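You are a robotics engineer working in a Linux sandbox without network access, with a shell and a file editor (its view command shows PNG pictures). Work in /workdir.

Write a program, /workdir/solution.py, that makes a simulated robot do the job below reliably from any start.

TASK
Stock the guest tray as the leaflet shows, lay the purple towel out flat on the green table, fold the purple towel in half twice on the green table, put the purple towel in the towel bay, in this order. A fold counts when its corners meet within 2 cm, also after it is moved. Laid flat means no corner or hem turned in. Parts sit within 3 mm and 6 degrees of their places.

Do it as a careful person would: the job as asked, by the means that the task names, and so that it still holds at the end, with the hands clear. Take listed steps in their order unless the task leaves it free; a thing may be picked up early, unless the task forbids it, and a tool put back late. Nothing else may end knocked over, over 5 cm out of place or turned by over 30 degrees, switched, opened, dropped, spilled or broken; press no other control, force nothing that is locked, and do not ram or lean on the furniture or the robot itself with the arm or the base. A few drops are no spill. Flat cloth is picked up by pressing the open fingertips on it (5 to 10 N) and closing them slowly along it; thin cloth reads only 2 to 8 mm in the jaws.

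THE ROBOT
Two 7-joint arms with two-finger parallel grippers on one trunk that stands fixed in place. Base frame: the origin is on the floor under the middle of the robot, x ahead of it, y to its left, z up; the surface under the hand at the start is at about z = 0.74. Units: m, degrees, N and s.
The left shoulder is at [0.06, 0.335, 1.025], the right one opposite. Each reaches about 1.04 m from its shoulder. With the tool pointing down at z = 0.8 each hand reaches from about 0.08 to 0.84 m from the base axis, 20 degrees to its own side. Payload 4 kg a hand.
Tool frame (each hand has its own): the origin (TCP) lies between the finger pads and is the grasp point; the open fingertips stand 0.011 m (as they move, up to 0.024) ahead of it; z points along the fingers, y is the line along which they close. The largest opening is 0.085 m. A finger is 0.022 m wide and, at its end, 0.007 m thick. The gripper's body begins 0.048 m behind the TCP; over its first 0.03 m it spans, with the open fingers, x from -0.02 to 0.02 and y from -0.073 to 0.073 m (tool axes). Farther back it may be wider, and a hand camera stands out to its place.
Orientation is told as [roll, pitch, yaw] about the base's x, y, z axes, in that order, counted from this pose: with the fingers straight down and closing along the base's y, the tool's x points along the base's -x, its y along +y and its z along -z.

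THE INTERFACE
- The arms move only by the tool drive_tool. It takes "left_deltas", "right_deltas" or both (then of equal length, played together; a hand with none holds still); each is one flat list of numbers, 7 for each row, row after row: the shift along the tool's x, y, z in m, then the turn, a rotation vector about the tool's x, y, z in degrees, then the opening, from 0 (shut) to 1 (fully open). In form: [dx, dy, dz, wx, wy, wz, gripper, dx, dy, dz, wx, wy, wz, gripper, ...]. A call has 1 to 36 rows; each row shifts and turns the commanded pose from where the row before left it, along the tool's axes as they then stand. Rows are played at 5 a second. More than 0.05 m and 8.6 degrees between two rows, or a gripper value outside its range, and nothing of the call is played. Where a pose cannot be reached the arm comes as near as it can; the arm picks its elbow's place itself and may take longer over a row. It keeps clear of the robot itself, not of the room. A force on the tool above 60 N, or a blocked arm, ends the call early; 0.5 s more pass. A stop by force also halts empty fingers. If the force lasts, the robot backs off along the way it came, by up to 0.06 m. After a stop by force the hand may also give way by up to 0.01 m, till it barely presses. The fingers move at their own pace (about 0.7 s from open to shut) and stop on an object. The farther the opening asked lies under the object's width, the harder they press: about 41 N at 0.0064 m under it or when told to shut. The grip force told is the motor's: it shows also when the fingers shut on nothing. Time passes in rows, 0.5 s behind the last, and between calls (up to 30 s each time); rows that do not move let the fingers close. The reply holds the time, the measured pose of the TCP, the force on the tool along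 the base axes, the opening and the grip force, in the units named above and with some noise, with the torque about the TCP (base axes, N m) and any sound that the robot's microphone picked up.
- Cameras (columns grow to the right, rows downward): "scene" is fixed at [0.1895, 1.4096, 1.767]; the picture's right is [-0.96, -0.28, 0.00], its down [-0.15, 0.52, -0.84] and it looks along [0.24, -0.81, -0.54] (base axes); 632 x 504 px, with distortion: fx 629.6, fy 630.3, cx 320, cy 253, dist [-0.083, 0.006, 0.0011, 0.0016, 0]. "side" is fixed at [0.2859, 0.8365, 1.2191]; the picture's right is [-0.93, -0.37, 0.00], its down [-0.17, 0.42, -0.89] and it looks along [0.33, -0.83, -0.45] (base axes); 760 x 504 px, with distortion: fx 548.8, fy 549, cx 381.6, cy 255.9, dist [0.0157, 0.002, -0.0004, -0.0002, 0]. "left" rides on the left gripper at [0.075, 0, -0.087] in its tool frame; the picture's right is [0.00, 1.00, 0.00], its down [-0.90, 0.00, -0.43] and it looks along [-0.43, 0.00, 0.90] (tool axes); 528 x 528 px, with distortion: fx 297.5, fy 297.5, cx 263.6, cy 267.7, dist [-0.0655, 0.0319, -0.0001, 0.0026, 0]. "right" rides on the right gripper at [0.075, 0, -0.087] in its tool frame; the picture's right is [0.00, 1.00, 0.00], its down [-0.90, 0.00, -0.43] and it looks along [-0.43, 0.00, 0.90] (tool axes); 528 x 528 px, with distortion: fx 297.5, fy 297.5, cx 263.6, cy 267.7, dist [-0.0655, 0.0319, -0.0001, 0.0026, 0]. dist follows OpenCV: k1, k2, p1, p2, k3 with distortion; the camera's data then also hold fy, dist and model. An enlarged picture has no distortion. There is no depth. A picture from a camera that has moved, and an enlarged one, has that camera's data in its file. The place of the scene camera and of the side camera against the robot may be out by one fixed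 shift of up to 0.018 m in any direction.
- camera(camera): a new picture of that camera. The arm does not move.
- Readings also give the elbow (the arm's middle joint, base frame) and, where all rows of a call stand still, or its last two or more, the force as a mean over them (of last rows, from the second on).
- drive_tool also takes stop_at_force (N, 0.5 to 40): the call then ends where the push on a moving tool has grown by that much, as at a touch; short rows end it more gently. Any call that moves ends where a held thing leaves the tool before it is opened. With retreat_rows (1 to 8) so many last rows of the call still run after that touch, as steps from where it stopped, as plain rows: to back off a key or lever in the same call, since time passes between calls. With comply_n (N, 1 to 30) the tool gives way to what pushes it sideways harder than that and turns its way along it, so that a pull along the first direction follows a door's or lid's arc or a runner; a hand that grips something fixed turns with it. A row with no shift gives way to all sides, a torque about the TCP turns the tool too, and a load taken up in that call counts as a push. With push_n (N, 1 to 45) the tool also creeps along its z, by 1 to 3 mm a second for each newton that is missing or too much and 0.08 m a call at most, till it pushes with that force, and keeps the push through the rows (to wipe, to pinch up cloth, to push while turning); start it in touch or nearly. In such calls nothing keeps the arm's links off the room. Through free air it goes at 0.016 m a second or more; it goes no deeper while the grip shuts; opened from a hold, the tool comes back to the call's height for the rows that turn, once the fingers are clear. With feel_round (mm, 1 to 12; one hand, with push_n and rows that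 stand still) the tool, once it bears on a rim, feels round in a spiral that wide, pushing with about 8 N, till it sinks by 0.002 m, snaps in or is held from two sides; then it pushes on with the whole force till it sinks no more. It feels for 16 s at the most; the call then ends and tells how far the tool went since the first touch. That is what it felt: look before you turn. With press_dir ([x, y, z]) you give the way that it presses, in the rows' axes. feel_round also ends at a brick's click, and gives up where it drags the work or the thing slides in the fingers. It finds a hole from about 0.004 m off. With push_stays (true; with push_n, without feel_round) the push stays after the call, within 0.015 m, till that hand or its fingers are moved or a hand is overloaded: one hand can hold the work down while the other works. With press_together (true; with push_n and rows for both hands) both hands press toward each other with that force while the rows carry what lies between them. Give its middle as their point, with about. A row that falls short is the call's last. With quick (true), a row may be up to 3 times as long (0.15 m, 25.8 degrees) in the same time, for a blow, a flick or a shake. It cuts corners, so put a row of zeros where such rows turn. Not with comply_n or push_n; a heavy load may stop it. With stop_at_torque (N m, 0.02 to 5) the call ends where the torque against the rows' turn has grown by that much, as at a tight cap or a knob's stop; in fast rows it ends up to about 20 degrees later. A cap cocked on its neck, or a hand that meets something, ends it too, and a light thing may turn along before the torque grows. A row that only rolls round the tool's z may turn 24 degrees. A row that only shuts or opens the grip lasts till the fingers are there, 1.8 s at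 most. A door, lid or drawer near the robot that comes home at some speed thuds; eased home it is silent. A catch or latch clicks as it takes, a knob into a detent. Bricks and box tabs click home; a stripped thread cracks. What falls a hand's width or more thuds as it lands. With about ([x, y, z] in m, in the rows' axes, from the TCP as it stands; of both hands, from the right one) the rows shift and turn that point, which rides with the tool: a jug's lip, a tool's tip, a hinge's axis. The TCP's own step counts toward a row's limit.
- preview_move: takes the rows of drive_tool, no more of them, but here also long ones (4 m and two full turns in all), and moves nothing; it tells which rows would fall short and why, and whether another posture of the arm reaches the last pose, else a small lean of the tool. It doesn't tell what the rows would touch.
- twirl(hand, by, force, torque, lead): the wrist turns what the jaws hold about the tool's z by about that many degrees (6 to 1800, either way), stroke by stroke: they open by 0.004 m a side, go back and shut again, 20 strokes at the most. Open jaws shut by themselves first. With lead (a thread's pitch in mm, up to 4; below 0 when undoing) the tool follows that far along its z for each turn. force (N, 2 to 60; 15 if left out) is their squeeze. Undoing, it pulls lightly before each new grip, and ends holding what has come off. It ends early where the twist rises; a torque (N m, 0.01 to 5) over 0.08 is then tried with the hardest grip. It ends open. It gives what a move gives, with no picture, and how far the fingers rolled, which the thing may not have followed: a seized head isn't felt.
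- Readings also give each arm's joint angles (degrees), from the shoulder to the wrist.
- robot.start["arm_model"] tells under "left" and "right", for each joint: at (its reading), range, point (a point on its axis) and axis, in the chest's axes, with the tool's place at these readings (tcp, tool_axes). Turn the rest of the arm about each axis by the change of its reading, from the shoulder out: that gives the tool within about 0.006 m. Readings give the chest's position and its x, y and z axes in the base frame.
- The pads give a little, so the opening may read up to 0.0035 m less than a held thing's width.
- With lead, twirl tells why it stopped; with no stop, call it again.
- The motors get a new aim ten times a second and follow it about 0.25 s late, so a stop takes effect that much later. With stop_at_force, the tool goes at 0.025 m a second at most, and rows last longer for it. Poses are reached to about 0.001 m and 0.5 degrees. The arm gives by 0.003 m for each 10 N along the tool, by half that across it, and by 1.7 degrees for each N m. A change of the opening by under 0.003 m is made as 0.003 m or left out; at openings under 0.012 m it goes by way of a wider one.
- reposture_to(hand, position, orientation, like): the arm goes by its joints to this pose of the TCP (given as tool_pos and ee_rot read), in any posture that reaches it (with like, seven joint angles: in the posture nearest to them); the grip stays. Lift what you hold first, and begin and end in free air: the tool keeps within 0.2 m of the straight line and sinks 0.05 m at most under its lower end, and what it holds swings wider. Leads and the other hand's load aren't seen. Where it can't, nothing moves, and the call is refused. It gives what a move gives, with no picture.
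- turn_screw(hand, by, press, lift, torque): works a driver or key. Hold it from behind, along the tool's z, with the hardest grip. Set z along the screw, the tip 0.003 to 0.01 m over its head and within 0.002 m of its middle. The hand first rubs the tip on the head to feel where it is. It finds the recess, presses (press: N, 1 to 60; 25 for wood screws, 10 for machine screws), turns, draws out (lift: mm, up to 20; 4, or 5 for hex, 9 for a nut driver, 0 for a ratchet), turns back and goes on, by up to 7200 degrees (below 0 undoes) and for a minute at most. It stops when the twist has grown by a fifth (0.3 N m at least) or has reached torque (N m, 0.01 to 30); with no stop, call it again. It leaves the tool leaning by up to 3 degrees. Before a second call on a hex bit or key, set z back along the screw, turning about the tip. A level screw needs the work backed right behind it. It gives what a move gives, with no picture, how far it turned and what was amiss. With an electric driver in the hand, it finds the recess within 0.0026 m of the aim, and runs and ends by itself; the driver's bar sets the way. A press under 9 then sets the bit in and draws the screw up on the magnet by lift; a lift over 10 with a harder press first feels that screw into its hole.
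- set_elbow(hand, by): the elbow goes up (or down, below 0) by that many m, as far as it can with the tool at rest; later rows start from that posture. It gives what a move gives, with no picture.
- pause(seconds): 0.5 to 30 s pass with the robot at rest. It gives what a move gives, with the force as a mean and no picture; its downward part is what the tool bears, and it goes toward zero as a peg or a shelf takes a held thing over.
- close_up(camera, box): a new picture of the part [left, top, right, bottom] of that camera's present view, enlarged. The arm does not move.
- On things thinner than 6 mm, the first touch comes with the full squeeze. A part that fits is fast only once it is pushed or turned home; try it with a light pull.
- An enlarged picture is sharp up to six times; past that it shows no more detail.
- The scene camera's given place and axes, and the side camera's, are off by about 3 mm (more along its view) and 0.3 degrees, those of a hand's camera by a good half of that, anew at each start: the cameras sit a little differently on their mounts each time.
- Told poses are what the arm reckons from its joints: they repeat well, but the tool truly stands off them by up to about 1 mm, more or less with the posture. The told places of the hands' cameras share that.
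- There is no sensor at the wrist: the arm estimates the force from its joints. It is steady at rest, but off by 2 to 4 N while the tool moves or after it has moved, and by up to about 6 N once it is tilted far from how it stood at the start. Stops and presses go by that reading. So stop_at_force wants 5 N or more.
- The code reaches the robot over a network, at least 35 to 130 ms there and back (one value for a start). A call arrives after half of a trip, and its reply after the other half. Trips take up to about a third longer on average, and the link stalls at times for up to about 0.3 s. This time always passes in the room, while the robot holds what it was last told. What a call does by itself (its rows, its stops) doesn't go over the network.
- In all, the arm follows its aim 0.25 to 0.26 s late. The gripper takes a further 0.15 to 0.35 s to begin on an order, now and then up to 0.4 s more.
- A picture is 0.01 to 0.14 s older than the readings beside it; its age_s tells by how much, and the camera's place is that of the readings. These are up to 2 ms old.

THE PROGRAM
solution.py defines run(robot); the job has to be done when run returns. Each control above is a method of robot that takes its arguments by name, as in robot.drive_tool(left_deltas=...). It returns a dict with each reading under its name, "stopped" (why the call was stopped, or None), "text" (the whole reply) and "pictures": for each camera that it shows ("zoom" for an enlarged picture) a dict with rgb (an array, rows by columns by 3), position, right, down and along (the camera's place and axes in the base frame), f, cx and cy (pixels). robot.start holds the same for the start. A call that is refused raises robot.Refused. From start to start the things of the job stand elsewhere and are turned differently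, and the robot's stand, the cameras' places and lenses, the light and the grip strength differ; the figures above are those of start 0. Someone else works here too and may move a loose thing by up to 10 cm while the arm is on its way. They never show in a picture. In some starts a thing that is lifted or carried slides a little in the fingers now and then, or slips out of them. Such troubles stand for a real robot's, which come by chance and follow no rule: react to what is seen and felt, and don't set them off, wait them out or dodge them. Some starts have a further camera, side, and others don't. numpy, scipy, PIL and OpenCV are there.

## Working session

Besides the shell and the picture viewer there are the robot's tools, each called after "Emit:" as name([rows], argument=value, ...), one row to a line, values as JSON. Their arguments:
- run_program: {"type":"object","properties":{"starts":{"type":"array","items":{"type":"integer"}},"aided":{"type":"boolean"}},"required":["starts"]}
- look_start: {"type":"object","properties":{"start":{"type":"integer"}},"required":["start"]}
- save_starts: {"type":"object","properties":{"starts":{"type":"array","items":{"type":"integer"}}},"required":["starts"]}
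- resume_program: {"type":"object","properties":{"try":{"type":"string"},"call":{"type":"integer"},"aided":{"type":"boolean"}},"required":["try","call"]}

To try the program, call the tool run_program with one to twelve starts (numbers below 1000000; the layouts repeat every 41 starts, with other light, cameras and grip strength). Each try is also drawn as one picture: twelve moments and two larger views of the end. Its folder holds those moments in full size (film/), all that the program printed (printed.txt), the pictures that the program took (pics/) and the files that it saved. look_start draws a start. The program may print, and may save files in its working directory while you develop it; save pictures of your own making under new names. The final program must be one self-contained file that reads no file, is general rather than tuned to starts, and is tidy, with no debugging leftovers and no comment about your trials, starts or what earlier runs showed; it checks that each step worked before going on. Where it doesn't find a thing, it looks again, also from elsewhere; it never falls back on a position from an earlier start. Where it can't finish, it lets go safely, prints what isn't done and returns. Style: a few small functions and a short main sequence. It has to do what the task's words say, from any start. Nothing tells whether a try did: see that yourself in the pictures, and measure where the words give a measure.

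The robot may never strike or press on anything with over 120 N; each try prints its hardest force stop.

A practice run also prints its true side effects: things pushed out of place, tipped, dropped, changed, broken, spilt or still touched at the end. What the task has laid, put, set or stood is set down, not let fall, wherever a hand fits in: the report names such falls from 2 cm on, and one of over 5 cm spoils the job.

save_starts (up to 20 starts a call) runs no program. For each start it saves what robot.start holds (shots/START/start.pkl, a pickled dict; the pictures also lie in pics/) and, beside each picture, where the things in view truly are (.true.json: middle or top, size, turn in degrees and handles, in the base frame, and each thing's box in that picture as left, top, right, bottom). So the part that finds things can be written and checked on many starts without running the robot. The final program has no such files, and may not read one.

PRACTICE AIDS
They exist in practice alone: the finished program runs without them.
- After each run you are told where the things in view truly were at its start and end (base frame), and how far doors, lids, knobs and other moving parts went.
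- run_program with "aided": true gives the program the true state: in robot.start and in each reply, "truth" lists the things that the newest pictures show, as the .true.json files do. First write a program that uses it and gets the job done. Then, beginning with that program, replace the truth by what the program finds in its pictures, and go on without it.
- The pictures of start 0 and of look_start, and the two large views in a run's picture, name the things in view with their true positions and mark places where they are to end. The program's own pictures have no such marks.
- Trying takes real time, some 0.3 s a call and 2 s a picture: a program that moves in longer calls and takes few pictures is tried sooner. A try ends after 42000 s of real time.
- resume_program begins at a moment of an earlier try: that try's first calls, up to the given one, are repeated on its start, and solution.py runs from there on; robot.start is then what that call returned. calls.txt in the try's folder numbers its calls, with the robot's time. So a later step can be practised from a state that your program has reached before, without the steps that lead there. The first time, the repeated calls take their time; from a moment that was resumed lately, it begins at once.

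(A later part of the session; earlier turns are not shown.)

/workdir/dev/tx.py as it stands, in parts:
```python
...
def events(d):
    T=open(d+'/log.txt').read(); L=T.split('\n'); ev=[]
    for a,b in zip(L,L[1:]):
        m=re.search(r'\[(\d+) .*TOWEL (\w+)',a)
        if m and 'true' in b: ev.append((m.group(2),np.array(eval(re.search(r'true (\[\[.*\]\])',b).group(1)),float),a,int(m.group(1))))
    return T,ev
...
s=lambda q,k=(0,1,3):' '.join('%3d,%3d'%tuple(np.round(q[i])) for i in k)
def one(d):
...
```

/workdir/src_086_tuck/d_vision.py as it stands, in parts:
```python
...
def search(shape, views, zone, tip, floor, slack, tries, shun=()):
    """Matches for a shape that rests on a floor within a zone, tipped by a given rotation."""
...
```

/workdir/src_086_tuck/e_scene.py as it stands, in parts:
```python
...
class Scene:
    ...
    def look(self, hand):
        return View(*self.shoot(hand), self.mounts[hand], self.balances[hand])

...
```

```bash
cd /workdir/dev && cat > f4.py <<'E'
from tx import *
rows=[]
CMD={'076':15,'077':15,'080':15,'081':15,'083':15,'084':15,'085':4,'086':4}
for run in sys.argv[1:]:
  for d in sorted(glob.glob(f'/workdir/runs/{run}_start*')):
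    try: T,ev=events(d); r=one(d)
    except Exception: continue
    t=[k for k,e in enumerate(ev) if e[0]=='turned']
    if len(t)<2: continue
    i=t[-2]; pin=ev[i-1]; look=ev[i-2]; c0=look[1]
    o=(c0[2,:2]-c0[1,:2]); o/=np.linalg.norm(o)
    ws=re.findall(r"', ([0-9.]+), 'G([0-9.]+)'",pin[2]); tools=[np.array(eval(a))*1000 for a in re.findall(r'array\((\[.*?\])\)',pin[2])]
    if len(ws)<2: continue
    seen=np.array(eval(re.search(r'look (\[\[.*?\]\])',look[2]).group(1)),float)
    R=np.array([[o[1],-o[0]],o]).T
    cmd=CMD.get(run,17)
    ab=lambda e:(e[1][0,:2]-c0[1,:2])@R
    rows.append((round(((ev[i+1][1][0,:2]-ev[i+1][1][1,:2])@R)[1]-cmd),'%s w %4.1f G%4s | tool-A %s seenA %s seenB %s | pinch A-tool %s z%3d | turned A %s z%3d | letgo A %s z%3d B %s | lens %s'%(r['name'].ljust(7),float(ws[0][0])*1000,ws[0][1],s([(tools[0][:2]-c0[0,:2])@R],(0,)),s([(seen[0]-c0[0,:2])@R],(0,)),s([(seen[1]-c0[1,:2])@R],(0,)),s([(pin[1][0,:2]-tools[0][:2])@R],(0,)),pin[1][0,2]-740,s([ab(ev[i])-(0,cmd)],(0,)),ev[i][1][0,2]-740,s([ab(ev[i+1])-(0,cmd)],(0,)),ev[i+1][1][0,2]-740,s([(ev[i+1][1][1,:2]-c0[1,:2])@R],(0,)),np.int32(np.linalg.norm(c0-np.roll(c0,-1,0),axis=1)))))
for r in sorted(rows): print('%3d'%r[0],r[1])
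E
python3 f4.py 077 080 081 083 084 085 086 087
```

```text
-18 083_592 w  4.3 G43.6 | tool-A  43, 14 seenA   0,  1 seenB  -3,  3 | pinch A-tool   1,-13 z  7 | turned A -46,  2 z 20 | letgo A -30,-21 z 18 B  -2, -3 | lens [315 311 313 317]
-10 087_840 w  6.7 G32.6 | tool-A  46, 16 seenA   3,  2 seenB   0, -1 | pinch A-tool   0,-15 z  3 | turned A -46, -3 z 25 | letgo A  -2,-10 z 25 B   0,  0 | lens [316 313 316 315]
 -8 081_658 w  4.9 G36.5 | tool-A  42, 17 seenA  -1,  2 seenB  -2,  1 | pinch A-tool   1,-14 z  6 | turned A -47, -2 z 20 | letgo A  -4,-10 z 23 B   0, -2 | lens [314 312 318 316]
 -7 080_627 w  4.8 G41.3 | tool-A  42, 18 seenA   1,  2 seenB   0, -1 | pinch A-tool   1,-15 z  7 | turned A -43, -3 z 21 | letgo A  -2, -9 z 23 B   0, -2 | lens [312 310 316 317]
 -7 084_658 w  6.1 G10.7 | tool-A  42, 15 seenA   0,  1 seenB  -2,  0 | pinch A-tool   0,-15 z  5 | turned A -44, -3 z 19 | letgo A  -4, -9 z 26 B  -1, -2 | lens [314 310 316 315]
 -7 084_704 w  4.4 G35.6 | tool-A  42, 13 seenA   0,  1 seenB  -1,  1 | pinch A-tool   0,-16 z 10 | turned A -45, -2 z 26 | letgo A  -2, -8 z 21 B  -1, -1 | lens [316 310 310 306]
 -7 084_735 w  4.3 G40.8 | tool-A  43, 18 seenA   2,  3 seenB   0,  0 | pinch A-tool   0,-17 z 10 | turned A -43, -3 z 27 | letgo A   0, -8 z 23 B   0, -1 | lens [311 312 318 315]
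 -7 085_778 w  6.6 G18.8 | tool-A  42, 14 seenA   2,  1 seenB  -1,  1 | pinch A-tool  -1,-14 z 11 | turned A -45,  0 z 26 | letgo A  -1,-10 z 22 B  -1, -3 | lens [316 304 312 312]
 -6 084_731 w  4.3 G39.2 | tool-A  44, 17 seenA   2,  3 seenB   1,  2 | pinch A-tool   1,-16 z 10 | turned A -44,  0 z 27 | letgo A   1, -6 z 23 B   2,  0 | lens [313 313 315 316]
 -5 077_574 w  4.3 G48.5 | tool-A  41, 16 seenA  -1,  1 seenB  -1, -1 | pinch A-tool   1,-15 z  6 | turned A -43, -2 z 19 | letgo A   1, -6 z 21 B  -1, -1 | lens [311 309 313 306]
 -5 077_609 w  7.2 G17.4 | tool-A  43, 14 seenA   2,  1 seenB   2, -1 | pinch A-tool  -1,-12 z  9 | turned A -41,  1 z 25 | letgo A   3, -5 z 29 B   0,  0 | lens [316 314 315 316]
 -5 080_616 w  4.4 G42.7 | tool-A  41, 18 seenA   0,  3 seenB  -2,  2 | pinch A-tool   2,-16 z  5 | turned A -46, -3 z 17 | letgo A  -5, -7 z 25 B  -2, -2 | lens [314 314 318 315]
 -5 081_662 w  5.6 G 9.1 | tool-A  43, 15 seenA   2,  0 seenB   1, -2 | pinch A-tool  -1,-13 z  9 | turned A -44, -4 z 24 | letgo A  -1, -6 z 25 B  -1, -1 | lens [313 312 318 316]
 -5 083_616 w  4.4 G42.6 | tool-A  41, 17 seenA  -1,  3 seenB  -4,  2 | pinch A-tool   1,-16 z  5 | turned A -47, -2 z 20 | letgo A  -4, -7 z 23 B  -3, -2 | lens [317 314 318 316]
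 -5 083_617 w  6.4 G 4.1 | tool-A  43, 16 seenA   1,  4 seenB  -2,  1 | pinch A-tool  -1,-16 z  9 | turned A -47, -3 z 24 | letgo A  -1, -6 z 18 B   0, -1 | lens [311 308 303 309]
 -5 084_717 w  6.0 G17.2 | tool-A  41, 18 seenA   0,  3 seenB   0,  2 | pinch A-tool   1,-17 z  7 | turned A -43, -3 z 21 | letgo A   0, -7 z 21 B  -1, -2 | lens [314 312 317 316]
 -5 086_809 w  4.5 G48.3 | tool-A  43, 16 seenA   1,  2 seenB   0,  1 | pinch A-tool   0,-17 z  5 | turned A -45, -3 z 20 | letgo A   1, -7 z 21 B  -3, -2 | lens [316 311 315 316]
 -5 087_812 w  6.0 G 5.1 | tool-A  44, 14 seenA   2,  0 seenB   1,  0 | pinch A-tool   0,-14 z  9 | turned A -44, -1 z 24 | letgo A  -3, -6 z 25 B   0, -1 | lens [312 313 319 315]
 -4 080_617 w  4.8 G36.2 | tool-A  41, 17 seenA   0,  3 seenB   0,  1 | pinch A-tool   1,-17 z  7 | turned A -44, -2 z 20 | letgo A  -6, -7 z 25 B  -4, -3 | lens [316 313 318 317]
 -4 080_642 w  4.3 G49.2 | tool-A  41, 16 seenA   0,  1 seenB   0,  1 | pinch A-tool   1,-15 z  6 | turned A -44, -1 z 20 | letgo A  -1, -6 z 24 B  -2, -2 | lens [313 313 317 315]
 -4 081_657 w  4.0 G44.5 | tool-A  43, 15 seenA   1,  2 seenB   0,  1 | pinch A-tool   0,-14 z  9 | turned A -43, -1 z 24 | letgo A   1, -5 z 22 B   1, -1 | lens [311 309 310 306]
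 -4 081_661 w  6.3 G 6.7 | tool-A  42, 16 seenA   1,  0 seenB  -1,  1 | pinch A-tool   0,-14 z  4 | turned A -45, -1 z 18 | letgo A  -1, -6 z 21 B   0, -2 | lens [312 308 311 307]
 -4 081_674 w  6.0 G 9.4 | tool-A  41, 13 seenA   0,  0 seenB  -2,  0 | pinch A-tool   0,-13 z  8 | turned A -45, -1 z 20 | letgo A  -3, -5 z 23 B  -1, -1 | lens [317 313 315 317]
 -4 081_681 w  4.3 G35.8 | tool-A  42, 15 seenA   0,  1 seenB   0,  1 | pinch A-tool   0,-15 z  9 | turned A -44, -3 z 26 | letgo A   0, -6 z 21 B  -1, -2 | lens [315 312 317 317]
 -4 083_573 w  4.0 G46.3 | tool-A  44, 13 seenA   0,  0 seenB  -1,  0 | pinch A-tool   0,-14 z 10 | turned A -46, -3 z 26 | letgo A  -1, -7 z 21 B  -1, -3 | lens [318 307 311 307]
 -4 085_749 w  4.4 G35.5 | tool-A  45, 15 seenA   1,  0 seenB   0, -1 | pinch A-tool   0,-12 z  9 | turned A -45, -1 z 24 | letgo A   2, -4 z 18 B   3,  0 | lens [311 312 317 316]
 -4 085_768 w  6.5 G 8.8 | tool-A  41, 15 seenA  -1,  0 seenB  -2,  1 | pinch A-tool   0,-15 z  5 | turned A -45, -1 z 18 | letgo A   2, -5 z 21 B  -2, -1 | lens [315 314 316 314]
 -4 087_818 w  4.4 G41.1 | tool-A  42, 16 seenA   2,  0 seenB  -2,  2 | pinch A-tool   1,-14 z  9 | turned A -44,  0 z 26 | letgo A  -2, -5 z 20 B   5, -1 | lens [305 308 314 313]
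 -4 087_850 w  5.6 G 6.5 | tool-A  41, 16 seenA   1,  1 seenB   0,  1 | pinch A-tool   1,-16 z  9 | turned A -45, -2 z 24 | letgo A  -2, -4 z 24 B   0,  0 | lens [316 314 316 318]
 -3 077_580 w  3.8 G45.8 | tool-A  44, 14 seenA   1,  1 seenB   0, -1 | pinch A-tool   0,-14 z  9 | turned A -44,  2 z 26 | letgo A   1, -5 z 21 B  -1, -2 | lens [317 313 315 317]
 -3 077_584 w  4.5 G42.9 | tool-A  43, 14 seenA   0,  1 seenB   0,  0 | pinch A-tool   0,-14 z 10 | turned A -45,  1 z 25 | letgo A   0, -3 z 26 B   0,  0 | lens [316 313 313 317]
 -3 080_650 w  3.9 G46.9 | tool-A  42, 16 seenA   1,  1 seenB   0, -1 | pinch A-tool   0,-16 z  9 | turned A -44, -1 z 23 | letgo A  -2, -4 z 23 B  -1, -1 | lens [315 312 316 316]
 -3 081_678 w  4.0 G49.8 | tool-A  41, 14 seenA   0,  0 seenB   0,  0 | pinch A-tool   1,-13 z  9 | turned A -43, -2 z 24 | letgo A   1, -4 z 21 B  -2, -1 | lens [316 314 318 317]
 -3 081_690 w  4.6 G38.6 | tool-A  42, 14 seenA   0,  1 seenB  -1,  0 | pinch A-tool   1,-14 z  7 | turned A -44, -3 z 20 | letgo A  -4, -6 z 26 B  -6, -3 | lens [317 312 316 315]
 -3 083_580 w  3.8 G45.9 | tool-A  42, 15 seenA   0,  2 seenB   0,  0 | pinch A-tool   1,-14 z 10 | turned A -44, -2 z 27 | letgo A   3, -4 z 25 B  -2, -1 | lens [316 319 318 315]
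 -3 084_708 w  4.4 G42.4 | tool-A  42, 18 seenA  -1,  3 seenB  -2,  2 | pinch A-tool   1,-15 z  6 | turned A -45, -2 z 18 | letgo A  -2, -5 z 24 B  -3, -2 | lens [315 314 318 315]
 -3 084_723 w  5.6 G 8.5 | tool-A  42, 15 seenA  -1,  1 seenB   0,  1 | pinch A-tool   0,-14 z  9 | turned A -45,  0 z 26 | letgo A   0, -5 z 22 B  -2, -2 | lens [316 314 317 318]
 -3 085_759 w  5.9 G16.9 | tool-A  40, 16 seenA  -1,  1 seenB  -4,  0 | pinch A-tool   0,-15 z  6 | turned A -46, -3 z 21 | letgo A  -4, -6 z 23 B  -2, -3 | lens [316 309 317 315]
 -3 085_773 w  5.7 G 8.5 | tool-A  42, 14 seenA   1,  0 seenB  -1, -2 | pinch A-tool   0,-14 z  9 | turned A -45, -3 z 25 | letgo A   3, -4 z 21 B   0, -1 | lens [315 311 317 313]
 -3 086_800 w  5.9 G14.6 | tool-A  42, 14 seenA  -1,  2 seenB  -3,  3 | pinch A-tool   0,-16 z  7 | turned A -46, -1 z 20 | letgo A  -4, -6 z 16 B   0, -3 | lens [315 306 306 305]
 -3 086_806 w  5.9 G 6.0 | tool-A  43, 17 seenA   1,  3 seenB   1,  2 | pinch A-tool   1,-16 z  9 | turned A -45, -2 z 24 | letgo A  -1, -3 z 20 B  -1,  0 | lens [314 312 318 319]
 -3 087_821 w  6.1 G13.4 | tool-A  41, 15 seenA  -1,  1 seenB  -1,  1 | pinch A-tool   0,-16 z  5 | turned A -45, -3 z 21 | letgo A  -4, -7 z 24 B  -1, -4 | lens [313 307 309 307]
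 -3 087_844 w  5.3 G 9.9 | tool-A  42, 17 seenA  -1,  3 seenB  -1,  0 | pinch A-tool   0,-15 z  9 | turned A -44, -1 z 25 | letgo A  -1, -6 z 22 B  -3, -3 | lens [316 312 317 318]
 -3 087_853 w  4.9 G39.6 | tool-A  42, 15 seenA   1,  0 seenB  -1,  2 | pinch A-tool   1,-14 z  5 | turned A -44, -1 z 19 | letgo A  -3, -5 z 26 B  -3, -2 | lens [316 313 316 314]
 -2 077_606 w  6.4 G19.8 | tool-A  40, 13 seenA   0,  0 seenB  -2,  2 | pinch A-tool   2,-12 z  4 | turned A -44,  4 z 18 | letgo A   7, -2 z 12 B  -1,  0 | lens [314 313 316 318]
 -2 083_557 w  6.8 G14.9 | tool-A  39, 14 seenA  -1,  2 seenB  -1,  0 | pinch A-tool   0,-15 z  7 | turned A -44, -2 z 18 | letgo A   0, -3 z 21 B   0, -1 | lens [314 312 315 317]
 -2 083_584 w  4.7 G42.6 | tool-A  43, 16 seenA   0,  1 seenB  -1,  1 | pinch A-tool   0,-15 z  8 | turned A -46, -2 z 19 | letgo A  -2, -3 z 25 B   0, -1 | lens [316 312 315 317]
 -2 084_700 w  5.9 G 7.0 | tool-A  43, 15 seenA   0,  1 seenB  -1,  1 | pinch A-tool   0,-15 z  6 | turned A -45, -2 z 20 | letgo A  -2, -4 z 24 B  -2, -2 | lens [315 314 316 316]
 -2 084_725 w  4.6 G40.9 | tool-A  42, 12 seenA   0, -1 seenB  -1,  3 | pinch A-tool   0,-14 z 10 | turned A -44,  0 z 26 | letgo A  -1, -3 z 24 B  -1, -1 | lens [315 311 312 307]
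 -2 085_743 w  4.3 G46.9 | tool-A  42, 15 seenA  -1,  1 seenB  -2,  2 | pinch A-tool   1,-15 z  5 | turned A -46, -1 z 19 | letgo A  -3, -4 z 21 B   0, -2 | lens [312 305 314 308]
 -2 085_765 w  4.3 G44.6 | tool-A  41, 16 seenA   0,  1 seenB  -1,  2 | pinch A-tool   0,-15 z  9 | turned A -43,  0 z 24 | letgo A   2, -4 z 20 B  -1, -2 | lens [313 312 318 316]
 -2 086_784 w  4.8 G36.8 | tool-A  44, 14 seenA   1,  1 seenB   0,  1 | pinch A-tool   1,-16 z  6 | turned A -45, -3 z 20 | letgo A   1, -5 z 20 B   0, -3 | lens [313 305 315 308]
 -2 086_794 w  4.4 G44.3 | tool-A  43, 14 seenA   0,  0 seenB   0, -2 | pinch A-tool   1,-14 z  7 | turned A -43, -4 z 20 | letgo A   6, -3 z 19 B  -2, -1 | lens [316 319 316 315]
 -2 087_824 w  4.5 G39.3 | tool-A  43, 17 seenA   0,  1 seenB  -2,  1 | pinch A-tool   1,-15 z  4 | turned A -46, -3 z 20 | letgo A  -1, -8 z 21 B  -3, -6 | lens [315 305 315 309]
 -2 087_831 w  7.7 G10.3 | tool-A  40, 16 seenA  -1,  1 seenB  -1,  1 | pinch A-tool   0,-16 z  5 | turned A -44, -3 z 22 | letgo A -10, -2 z 26 B   0,  0 | lens [314 311 317 318]
 -1 077_592 w  6.8 G21.6 | tool-A  40, 15 seenA   0,  2 seenB  -2,  1 | pinch A-tool   2,-13 z  3 | turned A -44,  1 z 19 | letgo A  14, -2 z 10 B   0, -1 | lens [315 314 314 317]
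 -1 077_594 w  6.4 G22.3 | tool-A  43, 17 seenA   1,  3 seenB  -2,  3 | pinch A-tool   0,-14 z 10 | turned A -45,  2 z 25 | letgo A   5, -3 z 19 B  -2, -2 | lens [316 312 314 317]
 -1 080_638 w  4.4 G43.9 | tool-A  43, 14 seenA   1,  2 seenB   0,  1 | pinch A-tool   0,-13 z  9 | turned A -41,  1 z 24 | letgo A   3, -3 z 23 B  -2, -2 | lens [315 312 317 316]
 -1 081_685 w  4.4 G40.7 | tool-A  43, 14 seenA  -1,  2 seenB  -3, -1 | pinch A-tool   1,-15 z  6 | turned A -48, -3 z 22 | letgo A   0, -1 z 14 B  -3,  0 | lens [320 323 316 310]
 -1 085_746 w  4.8 G40.1 | tool-A  42, 15 seenA   1,  2 seenB  -2,  2 | pinch A-tool   0,-16 z  5 | turned A -45,  0 z 19 | letgo A   0, -5 z 21 B  -4, -4 | lens [318 311 314 311]
 -1 085_753 w  4.8 G38.6 | tool-A  40, 16 seenA  -1,  1 seenB  -1,  1 | pinch A-tool   0,-13 z  8 | turned A -44,  1 z 20 | letgo A   2, -4 z 21 B  -2, -3 | lens [314 313 316 316]
 -1 085_756 w  4.4 G41.3 | tool-A  42, 15 seenA   0,  0 seenB   0,  1 | pinch A-tool   1,-15 z  9 | turned A -41,  0 z 24 | letgo A   1, -2 z 22 B   5, -1 | lens [306 308 315 316]
 -1 086_781 w  4.3 G38.9 | tool-A  41, 13 seenA  -1,  0 seenB  -3,  0 | pinch A-tool   1,-11 z  8 | turned A -46,  1 z 23 | letgo A   3, -3 z 20 B  -2, -2 | lens [315 313 318 316]
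 -1 086_790 w  4.4 G35.2 | tool-A  41, 14 seenA  -2,  1 seenB  -2,  0 | pinch A-tool   0,-12 z  9 | turned A -45, -1 z 24 | letgo A   5, -3 z 16 B  -1, -2 | lens [315 315 317 318]
  0 080_619 w  4.3 G40.8 | tool-A  44, 14 seenA   2,  0 seenB   2, -1 | pinch A-tool   0,-13 z  9 | turned A -43,  0 z 25 | letgo A   3, -4 z 17 B  -2, -4 | lens [314 307 314 309]
  0 080_620 w  5.6 G 8.4 | tool-A  43, 14 seenA   1,  1 seenB  -1,  2 | pinch A-tool   0,-14 z 10 | turned A -45,  2 z 27 | letgo A  -1, -2 z 20 B   0, -2 | lens [314 309 314 307]
  0 080_629 w  4.4 G41.5 | tool-A  41, 17 seenA   0,  3 seenB  -2,  1 | pinch A-tool   1,-15 z  9 | turned A -45,  0 z 24 | letgo A  -3, -2 z 24 B   0, -2 | lens [313 309 317 317]
  0 080_634 w  4.4 G38.0 | tool-A  43, 15 seenA   1,  2 seenB   1,  2 | pinch A-tool   0,-14 z  9 | turned A -43,  2 z 24 | letgo A   2, -3 z 21 B  -3, -3 | lens [315 312 317 316]
  0 081_668 w  6.8 G12.3 | tool-A  42, 15 seenA   0,  2 seenB  -1,  1 | pinch A-tool  -2,-15 z  7 | turned A -46, -1 z 20 | letgo A  -1,  0 z 22 B   0,  0 | lens [318 313 316 316]
  0 081_671 w  4.4 G43.3 | tool-A  42, 14 seenA   1,  1 seenB   0,  2 | pinch A-tool   0,-13 z  9 | turned A -43,  2 z 24 | letgo A   0, -1 z 23 B   0, -1 | lens [313 312 315 317]
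  0 084_710 w  5.3 G25.6 | tool-A  39, 14 seenA  -2,  0 seenB  -3,  2 | pinch A-tool   1,-14 z  7 | turned A -44, -1 z 19 | letgo A  -1, -3 z 20 B   1, -3 | lens [315 304 311 312]
  0 084_720 w  6.1 G18.8 | tool-A  41, 15 seenA   1,  1 seenB  -2,  2 | pinch A-tool  -1,-14 z  7 | turned A -47,  2 z 19 | letgo A   0,  0 z 19 B  -4,  0 | lens [317 320 318 313]
  0 085_740 w  4.5 G35.6 | tool-A  42, 14 seenA   1,  0 seenB   0,  0 | pinch A-tool   0,-12 z  8 | turned A -44, -1 z 23 | letgo A   1, -3 z 23 B  -2, -3 | lens [315 312 316 316]
  0 086_797 w  7.7 G16.1 | tool-A  43, 16 seenA   1,  3 seenB   1,  2 | pinch A-tool  -1,-14 z 10 | turned A -44,  1 z 26 | letgo A   5, -2 z 20 B  -1, -2 | lens [315 313 316 318]
  0 087_815 w  6.8 G13.4 | tool-A  40, 17 seenA  -1,  2 seenB   0,  2 | pinch A-tool   1,-17 z  6 | turned A -43, -3 z 19 | letgo A  -6, -3 z 25 B  -1, -3 | lens [313 304 315 311]
  0 087_827 w  4.3 G37.4 | tool-A  43, 15 seenA   2,  1 seenB   0,  1 | pinch A-tool   0,-15 z 10 | turned A -44,  0 z 26 | letgo A   0, -1 z 23 B   0, -1 | lens [312 308 315 309]
  1 077_577 w  4.4 G39.0 | tool-A  43, 14 seenA   2,  0 seenB   0,  1 | pinch A-tool   0,-14 z  9 | turned A -45,  1 z 24 | letgo A  -2,  0 z 25 B  -2, -1 | lens [317 313 316 317]
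  1 077_604 w  8.0 G12.9 | tool-A  39, 11 seenA  -1, -1 seenB   0, -2 | pinch A-tool   0,-13 z  6 | turned A -43,  1 z 19 | letgo A   1,  0 z 23 B   0, -1 | lens [316 313 316 314]
  1 080_623 w  5.6 G 7.8 | tool-A  42, 15 seenA   1,  1 seenB   0,  1 | pinch A-tool  -1,-15 z 10 | turned A -44,  0 z 27 | letgo A   0, -3 z 20 B  -2, -4 | lens [314 304 313 310]
  1 081_665 w  7.6 G14.1 | tool-A  41, 14 seenA  -1,  1 seenB  -2,  2 | pinch A-tool  -1,-14 z  6 | turned A -46,  1 z 20 | letgo A  -3,  1 z 21 B   0,  0 | lens [315 312 314 318]
  1 085_762 w  4.4 G37.2 | tool-A  42, 15 seenA   0,  0 seenB  -1,  1 | pinch A-tool   0,-15 z  9 | turned A -45, -1 z 22 | letgo A   2, -2 z 21 B  -2, -3 | lens [315 312 315 316]
  1 086_803 w  4.3 G37.7 | tool-A  41, 15 seenA  -1,  2 seenB   1,  1 | pinch A-tool   0,-15 z 10 | turned A -42,  1 z 24 | letgo A   8,  0 z 19 B  -4, -1 | lens [317 319 319 314]
  1 087_835 w  5.6 G 7.7 | tool-A  41, 17 seenA   1,  3 seenB   0,  3 | pinch A-tool  -1,-16 z  9 | turned A -44,  0 z 23 | letgo A   0, -1 z 22 B  -3, -2 | lens [317 314 317 315]
  2 077_598 w  4.5 G36.0 | tool-A  43, 12 seenA   1, -1 seenB   1,  0 | pinch A-tool   0,-10 z  9 | turned A -42,  5 z 23 | letgo A   3,  1 z 22 B  -1, -1 | lens [312 314 315 316]
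  2 077_614 w  6.5 G15.9 | tool-A  40, 11 seenA  -2, -2 seenB  -4, -2 | pinch A-tool   1,-11 z  7 | turned A -46,  1 z 19 | letgo A   1, -2 z 20 B  -1, -4 | lens [319 308 310 306]
  3 077_597 w  4.5 G39.7 | tool-A  41, 15 seenA  -1,  4 seenB  -1,  2 | pinch A-tool   0,-17 z  5 | turned A -45,  1 z 20 | letgo A   2,  2 z 20 B  -7, -1 | lens [316 320 317 308]
  3 080_636 w  5.9 G 6.1 | tool-A  42, 13 seenA   0,  0 seenB  -1,  2 | pinch A-tool   0,-14 z  9 | turned A -44,  2 z 25 | letgo A  -1,  1 z 21 B   0, -2 | lens [313 305 312 309]
  4 086_787 w  4.4 G36.6 | tool-A  41, 12 seenA   2, -1 seenB  -2,  1 | pinch A-tool   0,-11 z  9 | turned A -44,  1 z 24 | letgo A   1,  0 z 20 B  -1, -4 | lens [314 305 314 312]
```

```bash
cd /workdir && cat dev/sk.py; cat src/y_trial.py; for r in 073 074 075 078 079; do echo == $r; ls -d runs/${r}_*; cut -c1-200 runs/${r}_*/log.txt | tail -32; done
```

```text
# resume experiment: light strokes on the stowed towel
from mkvar import *
def build(body):
    mk(dict(TOWEL),{},{})
    open('/workdir/solution.py','a').write('''
def state(robot,tag,hand):
    r=robot.camera(camera='right'); T={t['name']:t for t in r['truth']}; t=T['purple towel']
    q=np.array(t['own_corners'])*1000
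    if 'o' not in DEV:
        b=T['towel bay']; bay=np.array(b.get('centre') or b.get('top')); d=q.mean(0)/1000-bay; a=heading(d)+45; yaw=b['yaw']
        a=yaw+90*round((a-yaw)/90); DEV['o']=turn(Z,a)@X; DEV['bay']=np.array([*bay[:2],0.745])
    DEV['q']=q; o=DEV['o']; n=np.cross(o,Z); rr=(q-q[2])@np.array([n,o]).T; D=np.linalg.norm(rr[:,None]-rr[None],axis=-1)
    print(tag,'ABD',' '.join('%3d,%3d'%tuple(np.round(rr[i])) for i in (0,1,3)),'C',np.int32((q[2]-DEV['bay']*1000)@np.array([n,o]).T),'z',np.int32(q[:,2]-745),'top',int(t['top_z']*1000-745),'[%d]'%D.max())
    cv2.imwrite('k_%s.jpg'%tag.replace(' ','_'),r['pictures']['right']['rgb'][...,2::-1])
def stroke(robot,hand,way,width=0,lean=0,stride=0.008,**opt):
    o=DEV['o']; n=np.cross(o,Z); yaw=yaw_and_lean(DEV['home'])[0]
    at=lambda a,b,h: backed(tool_pose(DEV['bay']+(n*a+o*b+Z*h)/1000,yaw,np.cross(Z,o)*lean),tip_ahead(width))
    hand.go(at(*way[0][:2],60),width).play(); hand.go(at(*way[0]),stride=0.008).play(); f=hand.reading('force')
    for w in way[1:]: hand.go(at(*w),stride=stride)
    hand.play(**opt); g=hand.reading('force'); hand.go(at(*way[-1][:2],60),stride=0.012).go(DEV['home'],JAWS).play()
    state(robot,str(way).replace(' ',''),hand); print('      force',f,g)
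def snap(robot,tag):
    cv2.imwrite('m%02d_%s.jpg'%(DEV.setdefault('k',0),tag),robot.camera(camera='right')['pictures']['right']['rgb'][...,2::-1]); DEV['k']+=1
def tug(robot,hand,inset=22,bite=45,outer=18,inner=18,pull=(0,15),lift=6,diag=0,gap=5,film=False):
    o=DEV['o']; n=np.cross(o,Z); yaw=yaw_and_lean(DEV['home'])[0]; B=DEV['q'][1]/1000
    d=turn(Z,-diag)@o; yaw=yaw-diag
    edge=flat(B)+Z*0.745+(-n*inset/1000 if not diag else 0)+d*gap/1000
    pin=edge-d*bite/1000+Z*inner/1000
    def at(width,shift=0*Z):
        tilt=np.arctan2((inner-outer)/1000,max(width,0.02))
        mid=pin+(d*np.cos(tilt)-Z*np.sin(tilt))*width/2+shift
        return backed(tool_pose(mid,yaw,np.cross(Z,d)*np.degrees(tilt)),tip_ahead(width))
    w0=bite/1000
    hand.go(at(w0,0.04*Z),w0).play(); hand.go(at(w0),stride=0.008).play(); f=hand.reading('force')
    if film: snap(robot,'down')
    widths=w0*np.clip(np.arange(13,-4,-1)/11,0,1)
    for leading,width in zip(widths[1:],widths): hand.step(at((leading+width)/2),width)
    hand.play(); w=hand.reading('width'); 
    if film: snap(robot,'shut')
    sh=(n*pull[0]+o*pull[1])/1000
    hand.go(at(0,lift/1000*Z),stride=0.004).go(at(0,sh+lift/1000*Z),stride=0.004).play()
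    if film: snap(robot,'pulled')
    for width in np.array([1,2,3,4,4])/4*w0: hand.step(at(width,sh+(lift+3)/1000*Z),width)
    hand.shift(0.04*Z,stride=0.01).go(DEV['home'],JAWS).play()
    state(robot,'tug%d'%DEV.setdefault('t',0),hand); DEV['t']+=1; print('      force',f,'width',w)
def run(robot):
    arms=Arms.__new__(Arms); arms.robot=robot; arms.latest=robot.start if 'left_tool_pos' in robot.start else robot.pause(seconds=0.5)
    arms.left,arms.right=arms.hands=Hand(arms,'left',1),Hand(arms,'right',-1); hand=arms.right
    hand.go(within_reach(hand,tool_pose(hand.aim[:3,3]+0.08*Z,yaw_and_lean(hand.aim)[0])),JAWS).play(); DEV['home']=hand.aim
    state(robot,'start',hand)
    %s
''' .replace('    %s\n','    '+body+'\n'))
if __name__=='__main__': build(sys.argv[1])
def true_corners():  #dev
    return mm([t for t in DEV.get('truth') or [] if t['name'] == 'purple towel' and 'own_corners' in t][0]['own_corners'])  #dev
def trial(scene):  #dev
    plan = VAR.pop('plan')  #dev
    for name in plan:  #dev
        V = dict(VAR, **VAR['kinds'][name])  #dev
        outline = look_at_towel(scene, 4); before = true_corners()  #dev
        if not outline.measures(SIDE / 2, SIDE / 2, 0.07): return  #dev
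        right = unit(np.mean(outline.ends(RIGHT), axis=0) - np.mean(outline.ends(LEFT), axis=0))  #dev
        outward = unit(np.mean(outline.ends(NEAR), axis=0) - np.mean(outline.ends(FAR), axis=0))  #dev
        edge = outline.edge(outline.middle + V['offset'] * right, outward); obstacles = Obstacles(scene)  #dev
        pinch = max([Pinch(hand, edge, outward, sense, V['bite'], 4) for sense in (1, -1) for hand in [scene.arms.left]], key=lambda p: ease(obstacles, p, [p.start, p.closing(0)]))  #dev
        hand = pinch.hand; park(scene, hand.other)  #dev
        take(scene, [pinch]); pinched = true_corners(); width = hand.reading('width')  #dev
        if V.get('film'): DEV['film'] = True; tnote('p%s' % name); DEV['film'] = ()  #dev
        tips = pinch.edge - pinch.outward * pinch.flap  #dev
        for tool in laying(pinch, outline, tips, outward, STRAIGHT)[0][::-1]: hand.go(tool, stride=0.018)  #dev
        hand.shift(0.04 * Z); hand.play()  #dev
        goal = tips - outward * 0.003  #dev
        way = laying(pinch, outline, goal, outward, V['ending'])[0]  #dev
        hand.go(way[0]).play()  #dev
        for i, tool in enumerate(way[1:]):  #dev
            hand.go(tool, stride=0.015)  #dev
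            if V.get('film') and i in (0, 1, 3): hand.play(); DEV['film'] = True; tnote('s%d%s' % (i, name)); DEV['film'] = ()  #dev
        hand.play(); laid = true_corners()  #dev
        let_packet_go(scene, pinch, outward)  #dev
        note('REP', repr((name, np.round(right[:2], 3).tolist(), before, pinched, laid, true_corners(), round(width, 4))), '#', mm(goal), mm(tips))  #dev
    look_at_towel(scene, 4)  #dev
    if VAR.get('stop'): raise Trouble('trial over')  #dev
== 073
runs/073_start1130
== 074
runs/074_start1130
== 075
runs/075_start1130
== 078
runs/078_start609
[14 157 378] update tray 0.87 [ 743.9 -462.7  739.5] yaw 106.2 tilt 0.0
[14 157 380] update board 0.66 [509.3 301.1 740. ] yaw 92.4 tilt 0.1
[14 157 380] update cup 0.78 [410.5 356.6 747.8] yaw 1.8 tilt 0.3
[14 157 381] update lid 0.82 [497.7 355.6 749.3] yaw -4.9 tilt 1.9
[14 157 381] update toothbrush box 0.82 [671.9 383.4 747.4] yaw 92.9 tilt 0.1
[14 157 382] update toothbrush box 0.82 [674.3 323.4 747.2] yaw 92.8 tilt 0.2
[14 157 382] update soap dish 0.87 [432.7 249.4 746.6] yaw 37.2 tilt 0.6
[14 157 383] update soap 0.95 [522.7 256.1 746.5] yaw 92.6 tilt 2.1
[14 157 383] update shampoo 0.8 [673.1 248.7 746.8] yaw 1.0 tilt 0.2
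[14 157 384] update body wash 0.77 [602.9 245.4 747.4] yaw -0.3 tilt 0.1
[16 169 393] tray 0.91 [ 744.2 -461.8  739.7] yaw 106.2 tilt 0.0 moved [3, 9]
[19 172 397] TOWEL look [[554, -104], [398, -94], [392, -258], [548, -253]] [156 163 156 149] 0.0238
[19 172 397]    true [[390, -258, 747], [398, -251, 762], [399, -241, 743], [390, -243, 748]] 0.27 0.778
[19 172 397] stow options [-1.0201, -1.0137, -1.0351, -1.0047, -0.0218, -0.0064, -0.0022, 0.0039] [[0, 4], [0, 4], [0, -4], [0, -24], [0, -24]]
[22 179 404] shown 506 1.0
[24 184 435] TOWEL pinched [('right', 0.0119, 'G42.7', [-1.0, -3.1, 5.8], array([ 0.4724, -0.2019,  0.776 ]), np.float64(0.0608), [-11.4, 42.2, -20.8, 113.1, -14.2, 25.2, 6.8])]
[24 184 435]    true [[403, -233, 760], [406, -192, 813], [415, -235, 745], [407, -233, 753]] 0.22 0.813
[25 188 458] TOWEL lifted 
[25 188 458]    true [[402, -121, 893], [405, -84, 942], [409, -120, 874], [403, -121, 887]] 0.11 0.942
[26 192 490] TOWEL over 
[26 192 490]    true [[750, -518, 926], [716, -539, 938], [756, -508, 874], [756, -515, 889]] 0.1 0.944
[27 196 523] TOWEL in (0.0101, 33.3, [-0.4, 0.3, 1.9])
[27 196 523]    true [[867, -499, 805], [780, -509, 791], [887, -490, 748], [884, -490, 779]] 0.2 0.823
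[28 199 535] TOWEL let go 
[28 199 535]    true [[906, -511, 757], [894, -512, 766], [890, -509, 748], [900, -509, 752]] 0.27 0.782
[28 199 535] bay [ 811.2 -442.2  745. ] yaw 106.2 tilt 0.0 outward [0.94 0.33 0.  ]
[30 202 539] tray 0.92 [ 744.1 -461.7  739.7] yaw 106.2 tilt 0.0 moved [1, 0]
[30 202 539] TOWEL stowed [[890, -353], [734, -367], [737, -525], [899, -511]] [156 157 163 158] 0.024
[30 202 539]    true [[906, -511, 757], [894, -512, 766], [890, -509, 748], [900, -509, 752]] 0.27 0.782
[30 202 539] in bay [-89, -98, -5] [93, 93, -5]
[31 204 542] end
== 079
runs/079_start553
[14 168 337] update tray 0.89 [ 583.3 -526.7  739.6] yaw -41.1 tilt 0.3
[14 168 339] update board 0.72 [531.9 267.8 737.7] yaw 85.5 tilt 0.1
[14 168 339] update cup 0.82 [579.5 327.6 746.5] yaw -2.4 tilt 9.0
[14 168 340] update lid 0.82 [481.1 327.  747.5] yaw -3.6 tilt 0.9
[14 168 341] update toothbrush box 0.81 [659.  334.2 745.8] yaw 87.5 tilt 0.7
[14 168 341] update toothbrush box 0.8 [652.6 274.  746.5] yaw 83.8 tilt 0.2
[14 168 342] update soap dish 0.83 [369.2 343.8 743. ] yaw 115.7 tilt 6.8
[14 168 342] update soap 0.94 [372.9 207.5 745. ] yaw 5.2 tilt 13.9
[14 168 343] update shampoo 0.76 [642.7 198.9 747.5] yaw -1.2 tilt 0.9
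[14 168 345] update body wash 0.7 [407.7 257.7 747.3] yaw 0.1 tilt 0.2
[16 182 355] tray 0.9 [ 582.6 -526.9  740.2] yaw -41.3 tilt 0.2 moved [-7, -2]
[19 185 359] TOWEL look [[522, -88], [352, -59], [332, -206], [493, -234]] [172 147 162 148] 0.0243
[19 185 359]    true [[344, -221, 753], [333, -208, 750], [345, -212, 743], [349, -214, 748]] 0.28 0.782
[19 185 359] stow options [-0.9979, -0.9959, -0.9941, -0.9928, 0.0138, 0.0074, 0.0128, 0.0146] [[0, 9], [0, 9], [0, 9], [0, -24], [0, -24]]
[22 191 364] shown 510 1.0
[24 197 389] TOWEL pinched [('right', 0.0132, 'G42.0', [-0.4, -0.3, 9.1], array([ 0.4217, -0.1706,  0.7734]), np.float64(0.0634), [-4.4, 38.3, -18.2, 125.2, -35.4, 13.3, 15.2])]
[24 197 389]    true [[362, -187, 766], [340, -178, 788], [361, -195, 743], [366, -184, 760]] 0.23 0.801
[25 200 405] TOWEL lifted 
[25 200 405]    true [[374, -88, 903], [352, -63, 929], [370, -97, 876], [378, -86, 896]] 0.11 0.935
[26 206 432] TOWEL over 
[26 206 432]    true [[548, -498, 904], [547, -459, 939], [543, -505, 878], [553, -499, 898]] 0.1 0.944
[27 209 454] TOWEL in (0.0112, 33.5, [-0.8, -0.2, 2.9])
[27 209 454]    true [[462, -566, 799], [496, -504, 796], [446, -593, 769], [465, -569, 792]] 0.22 0.823
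[28 212 464] TOWEL let go 
[28 212 464]    true [[424, -596, 757], [419, -580, 754], [428, -594, 748], [429, -604, 753]] 0.29 0.786
[28 212 464] bay [ 536.4 -579.6  745. ] yaw -41.3 tilt 0.0 outward [-0.62 -0.79  0.  ]
[30 218 470] tray 0.82 [ 582.6 -526.9  740.2] yaw -41.3 tilt 0.1 moved [1, 1]
[30 218 470] TOWEL stowed [[642, -578], [509, -462], [417, -574], [542, -689]] [176 145 169 149] 0.025
[30 218 470]    true [[424, -596, 757], [419, -580, 754], [428, -594, 748], [429, -604, 753]] 0.29 0.786
[30 218 470] in bay [-97, -87, -5] [77, 74, -5]
[31 220 472] endcut: 'runs/073_*/log.txt': No such file or directory
cut: 'runs/074_*/log.txt': No such file or directory
cut: 'runs/075_*/log.txt': No such file or directory
```

```bash
cd /workdir && for r in 073 074 075; do echo == $r; cat runs/${r}_*/printed.txt | cut -c1-200; done; ls runs/075_start1130 runs/087_start840 | head -80; cat src/b_motion.py
```

```text
== 073
start ABD  -3, 14  -2,-12   1, -1 C [88 69] z [11 23  3  9] top 46 [25]
[(-10,-30,34),(50,60,34)] ABD  -3, 14  -2,-12   1, -1 C [88 69] z [11 23  3  9] top 46 [25]
      force [2.8, -3.5, 1.7] [2.0, -1.1, 1.8]
[(-10,-30,31),(50,60,31)] ABD  -3, 14  -2,-12   1, -1 C [88 69] z [11 23  3  9] top 46 [25]
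      force [0.4, -1.7, 0.5] [3.4, 0.7, 0.2]
[(-10,-30,28),(50,60,28)] ABD  -3, 14  -2,-12   1, -1 C [88 69] z [11 23  3  9] top 46 [25]
      force [1.4, -0.3, 2.2] [1.7, -0.6, 0.0]
[(-10,-30,26),(50,60,26)] ABD  -3, 14  -2,-12   1, -1 C [88 69] z [11 23  3  9] top 46 [25]
      force [0.8, -0.6, 1.3] [1.9, -1.0, 0.9]
[(-10,-30,24),(50,60,24)] ABD  -3, 14  -2,-12   1, -1 C [88 69] z [12 23  3  9] top 46 [25]
      force [1.6, -2.5, 1.6] [1.1, -0.9, 0.9]
[(-10,-30,22),(50,60,22)] ABD  -3, 13   0,-13   1, -1 C [87 70] z [12 23  3  9] top 46 [25]
      force [0.7, -0.2, 0.7] [1.6, -0.4, 1.7]
== 074
start ABD  -3, 14  -2,-12   1, -1 C [88 69] z [11 23  3  9] top 46 [25]
[(0,-75,36),(0,-10,28)] ABD  -3, 14  -1,-13   1, -1 C [88 69] z [11 23  3  9] top 43 [26]
      force [2.3, -2.6, 1.8] [2.5, -1.2, 0.1]
[(0,-75,30),(0,-10,26)] ABD  -4, 13   0,-14   1, -1 C [87 80] z [11 23  3  9] top 41 [26]
      force [0.3, -1.7, 0.6] [1.9, -0.3, -0.6]
[(-30,-70,27),(30,30,22),(50,55,22)] ABD  -9, 34   5, 27  -4, 26 C [93 97] z [18 55 13 21] top 59 [35]
      force [0.3, -1.6, 2.5] [6.5, 2.2, 3.0]
[(0,-10,20),(45,55,20)] ABD  -6, 30  10, 31   0, 24 C [95 98] z [12 48 15 20] top 55 [32]
      force [1.7, -2.2, 2.0] [3.5, 0.5, 0.1]
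[(0,-10,18),(45,55,18)] ABD  -6, 29  14, 40  -1, 25 C [100  96] z [ 3 36 16 14] top 62 [42]
      force [3.0, -2.4, 1.7] [2.7, -0.3, 1.6]
[(0,-10,16),(45,55,16)] ABD   7, 27  25, 38   0, 20 C [100  97] z [-2 29  8  6] top 66 [45]
      force [1.4, -3.1, 0.5] [2.9, -1.2, 1.0]
== 075
start ABD  -3, 14  -2,-12   1, -1 C [88 69] z [11 23  3  9] top 46 [25]
tug0 ABD  -1, -4  -1,-11   1, -1 C [86 76] z [15 31  3  9] top 46 [10]
      force [2.8, -2.3, 3.4] width 0.0088
tug1 ABD   2,-11  -1,-10   1, -1 C [85 79] z [15 37  3  9] top 47 [10]
      force [1.3, 0.0, 3.0] width 0.0079
runs/075_start1130:
calls.txt
film
film.png
k_start.jpg
k_tug0.jpg
k_tug1.jpg
m00_down.jpg
m01_shut.jpg
m02_pulled.jpg
m03_down.jpg
m04_shut.jpg
m05_pulled.jpg
pics
printed.txt
solution.py

runs/087_start840:
calls.txt
film
film.png
log.txt
pics
printed.txt
s014.pkl
s242.pkl
s311.pkl
solution.py
t335_look.jpg
t343_look.jpg
t352_look.jpg
t364_look.jpg
t381_look.jpg
t392_stowed.jpg
v016_cup_close.pkl
v021_cup_relay.pkl
v027_cup_close.pkl
v032_cup_seat.pkl
v034_cup_seat.pkl
v042_cup_check0.pkl
v042_cup_check1.pkl
v045_lid_close.pkl
v050_lid_relay.pkl
v056_lid_close.pkl
v061_lid_seat.pkl
v063_lid_seat.pkl
v071_lid_check0.pkl
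v071_lid_check1.pkl
v074_toothbrushbox_close.pkl
v079_toothbrushbox_relay.pkl
v085_toothbrushbox_close.pkl
v090_toothbrushbox_seat.pkl
v092_toothbrushbox_seat.pkl
v100_toothbrushbox_check0.pkl
v100_toothbrushbox_check1.pkl
v103_toothbrushbox_close.pkl
v108_toothbrushbox_relay.pkl
v114_toothbrushbox_close.pkl
v120_toothbrushbox_seat.pkl
v122_toothbrushbox_seat.pkl
v130_toothbrushbox_check0.pkl
v130_toothbrushbox_check1.pkl
v133_soapdish_close.pkl
v139_soapdish_relay.pkl
v145_soapdish_close.pkl
v150_soapdish_seat.pkl
v152_soapdish_seat.pkl
v160_soapdish_check0.pkl
v160_soapdish_check1.pkl
v163_soap_close.pkl
v168_soap_relay.pkl
v174_soap_close.pkl
v179_soap_seat.pkl
v181_soap_seat.pkl
v189_soap_check0.pkl
v189_soap_check1.pkl
v192_shampoo_close.pkl
v197_shampoo_relay.pkl
v203_shampoo_close.pkl
v205_shampoo_close.pkl

# ---------------------------------------------------------------- moving the arms

UPPER_ARM, FOREARM, WRIST_TO_TOOL = 0.421, 0.314, 0.3095


def tip_ahead(width):
    """How far the fingertips stand ahead of the tool point at this opening."""
    return 0.024 - 0.013 * (width / JAWS) ** 2


class Hand:
    """One arm: the pose that it was last sent to, and the rows that wait to be played."""

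    def __init__(self, arms, name, side):
        self.arms, self.name, self.side = arms, name, side
        self.shoulder = np.array([0.06, 0.335 * side, 1.025])
        self.opening = min(self.reading('width'), JAWS)
        self.load = self.held = None  # the part in the jaws, and its pose in the tool's frame
        self.resume()

    @property
    def other(self):
        return self.arms.hands[self.side > 0]

    def reading(self, what):
        return self.arms.latest[f'{self.name}_{what}']

    def measured(self):
        rotation = Rotation.from_euler('xyz', self.reading('ee_rot'), degrees=True).as_matrix()
        return pose(self.reading('tool_pos'), rotation @ DOWN)

    def holds(self):
        return self.reading('grip_force') > 5 and self.reading('width') > self.opening + 0.001

    def resume(self):
        """Carry on from where the arm really is."""
        self.rows, self.aim = [], self.measured()
        self.yaw = self.unwound(self.aim, self.reading('joint angles')[6])

    def wrist_and_elbow(self, tool):
        """Where they are from the shoulder at this pose, with the elbow up."""
        arm = tool[:3, 3] - WRIST_TO_TOOL * tool[:3, 2] - self.shoulder
        along = min((arm @ arm + UPPER_ARM ** 2 - FOREARM ** 2) / (2 * np.linalg.norm(arm)), UPPER_ARM)
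        return arm, unit(arm) * along + unit(Z - unit(arm) * unit(arm)[2]) * np.sqrt(UPPER_ARM ** 2 - along ** 2)

    def posture(self, tool):
        """Bearing, span, wrist bend, forearm roll and wrist winding at this pose, with the elbow up."""
        arm, elbow = self.wrist_and_elbow(tool)
        hinge = np.cross(tool[:3, 2], arm - elbow) @ tool[:3, :3]
        winding = nearest_turn(self.side * (90 - heading(hinge)), 15)
        roll = angle_between(tool[:3, :3] @ hinge, np.cross(arm, Z))
        return heading(arm), np.linalg.norm(arm), angle_between(arm - elbow, tool[:3, 2]), roll, winding

    def unwound(self, tool, winding=15):
        """The yaw of a pose, counted so that the wrist is wound about this much there."""
        bearing, *_, exact = self.posture(tool)
        return nearest_turn(yaw_and_lean(tool)[0], bearing + 180 - self.side * nearest_turn(exact, winding))

    def reaches(self, tool):
        _, span, bend, roll, winding = self.posture(tool)
        return 0.275 < span < 0.72 and 18 < bend < 110 and roll < 85 and -158 < winding < 178

    def path(self, start, yaw, goal, stride, rows=1):
        """Evenly spaced poses from start (at this unwound yaw) to goal, and the yaw at the end."""
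        end = self.unwound(goal)
        if abs(nearest_turn(end, yaw) - yaw) < 5:
            end = nearest_turn(end, yaw)
        lean, last_lean = yaw_and_lean(start)[1], yaw_and_lean(goal)[1]
        turning = np.hypot(end - yaw, distance(lean, last_lean)) * 1.06
        count = int(max(rows, np.ceil(distance(start[:3, 3], goal[:3, 3]) / stride), np.ceil(turning / 8)))
        return [tool_pose(start[:3, 3] + (goal[:3, 3] - start[:3, 3]) * t, yaw + (end - yaw) * t,
                          lean + (last_lean - lean) * t) for t in np.arange(1, count + 1) / count], end

    def step(self, goal, opening=None):
        """Queue one row."""
        change = inverse(self.aim) @ goal
        self.opening = self.opening if opening is None else float(np.clip(opening, 0, JAWS))
        self.rows.append([*change[:3, 3], *rotvec(change[:3, :3]), self.opening / JAWS])
        self.aim = goal

    def go(self, goal, opening=None, stride=0.045, rows=1):
        """Queue a straight move."""
        poses, self.yaw = self.path(self.aim, self.yaw, goal, stride, rows)
        for each in poses:
            self.step(each, opening)
        return self

    def shift(self, by, opening=None, stride=0.045):
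        return self.go(moved(self.aim, by), opening, stride)

    def grip(self, opening):
        self.step(self.aim, opening)
        self.play()

    def reposture(self, tool):
        """Go to a pose by the joints, ending with the elbow up."""
        bearing, _, bend, _, winding = self.posture(tool)
        angles = Rotation.from_matrix(tool[:3, :3] @ DOWN).as_euler('xyz', degrees=True)
        self.arms.call('reposture_to', hand=self.name, position=tool[:3, 3].tolist(), orientation=angles.tolist(),
                       like=[-float(bearing), 20, 0, 80, 0, float(bend), float(winding)])
        self.resume()

    def play(self, **options):
        return self.arms.play(**options)

    def arrive(self):
        """Run the queued rows, and raise the elbow again if it has sunk on the way."""
        self.play()
        sunk = self.shoulder[2] + self.wrist_and_elbow(self.aim)[1][2] - self.reading('elbow')[2]
        if sunk > 0.035:
            note('elbow', self.name, round(sunk, 3), self.reading('joint angles'))  #dev
            with suppress(Trouble):
                self.arms.call('set_elbow', hand=self.name, by=float(sunk))
            self.resume()
            note('   ->', self.reading('joint angles'))  #dev


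class Arms:
    """Plays the queued rows of both hands together and keeps the newest readings."""

    def __init__(self, robot):
        self.robot, self.latest = robot, robot.start
        self.left, self.right = self.hands = Hand(self, 'left', 1), Hand(self, 'right', -1)

    def call(self, control, **arguments):
        try:
            reply = getattr(self.robot, control)(**arguments)
        except self.robot.Refused as refusal:
            for hand in self.hands:
                hand.resume()
            raise Trouble(f'{control} was refused: {refusal}') from refusal
        self.latest = reply if 'left_tool_pos' in reply else self.latest
        return reply

    def play(self, **options):
        """Run the queued rows. With options the tool may feel its way; tells why it stopped."""
        inject(self, options)  #dev
        movers = [hand for hand in self.hands if hand.rows]
        stopped = None
        while not stopped and any(hand.rows for hand in movers):
            count = min(36, max(len(hand.rows) for hand in movers))
            deltas = {}
            for hand in movers:
                rows = (hand.rows + [[0] * 6 + [hand.opening / JAWS]] * count)[:count]
                deltas[f'{hand.name}_deltas'] = [float(value) for row in rows for value in row]
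                hand.rows = hand.rows[count:]
            stopped = self.call('drive_tool', **deltas, **options)['stopped']
        for hand in movers:
            error = inverse(hand.aim) @ hand.measured()
            if not options and (np.linalg.norm(error[:3, 3]) > 0.012 or np.linalg.norm(rotvec(error[:3, :3])) > 5):
                stopped = stopped or f'the {hand.name} hand fell short'
            hand.resume()
        if stopped and 'force on the tool changed' not in stopped and 'feel_round' not in options: note('stopped:', stopped, [l for l in self.latest['text'].split('\n') if 'reach' in l])  #dev
        if stopped and not options:
            raise Trouble(stopped)
        return stopped
```

```bash
cd /workdir && python3 -c "
import cv2,numpy as np
d='runs/075_start1130/'
ims=[cv2.imread(d+n) for n in ['k_start.jpg','m00_down.jpg','m01_shut.jpg','m02_pulled.jpg','k_tug0.jpg','k_tug1.jpg']]
cv2.imwrite('view/tug.png',np.vstack([np.hstack(ims[:3]),np.hstack(ims[3:])]))"
```

```text
(no output)
```

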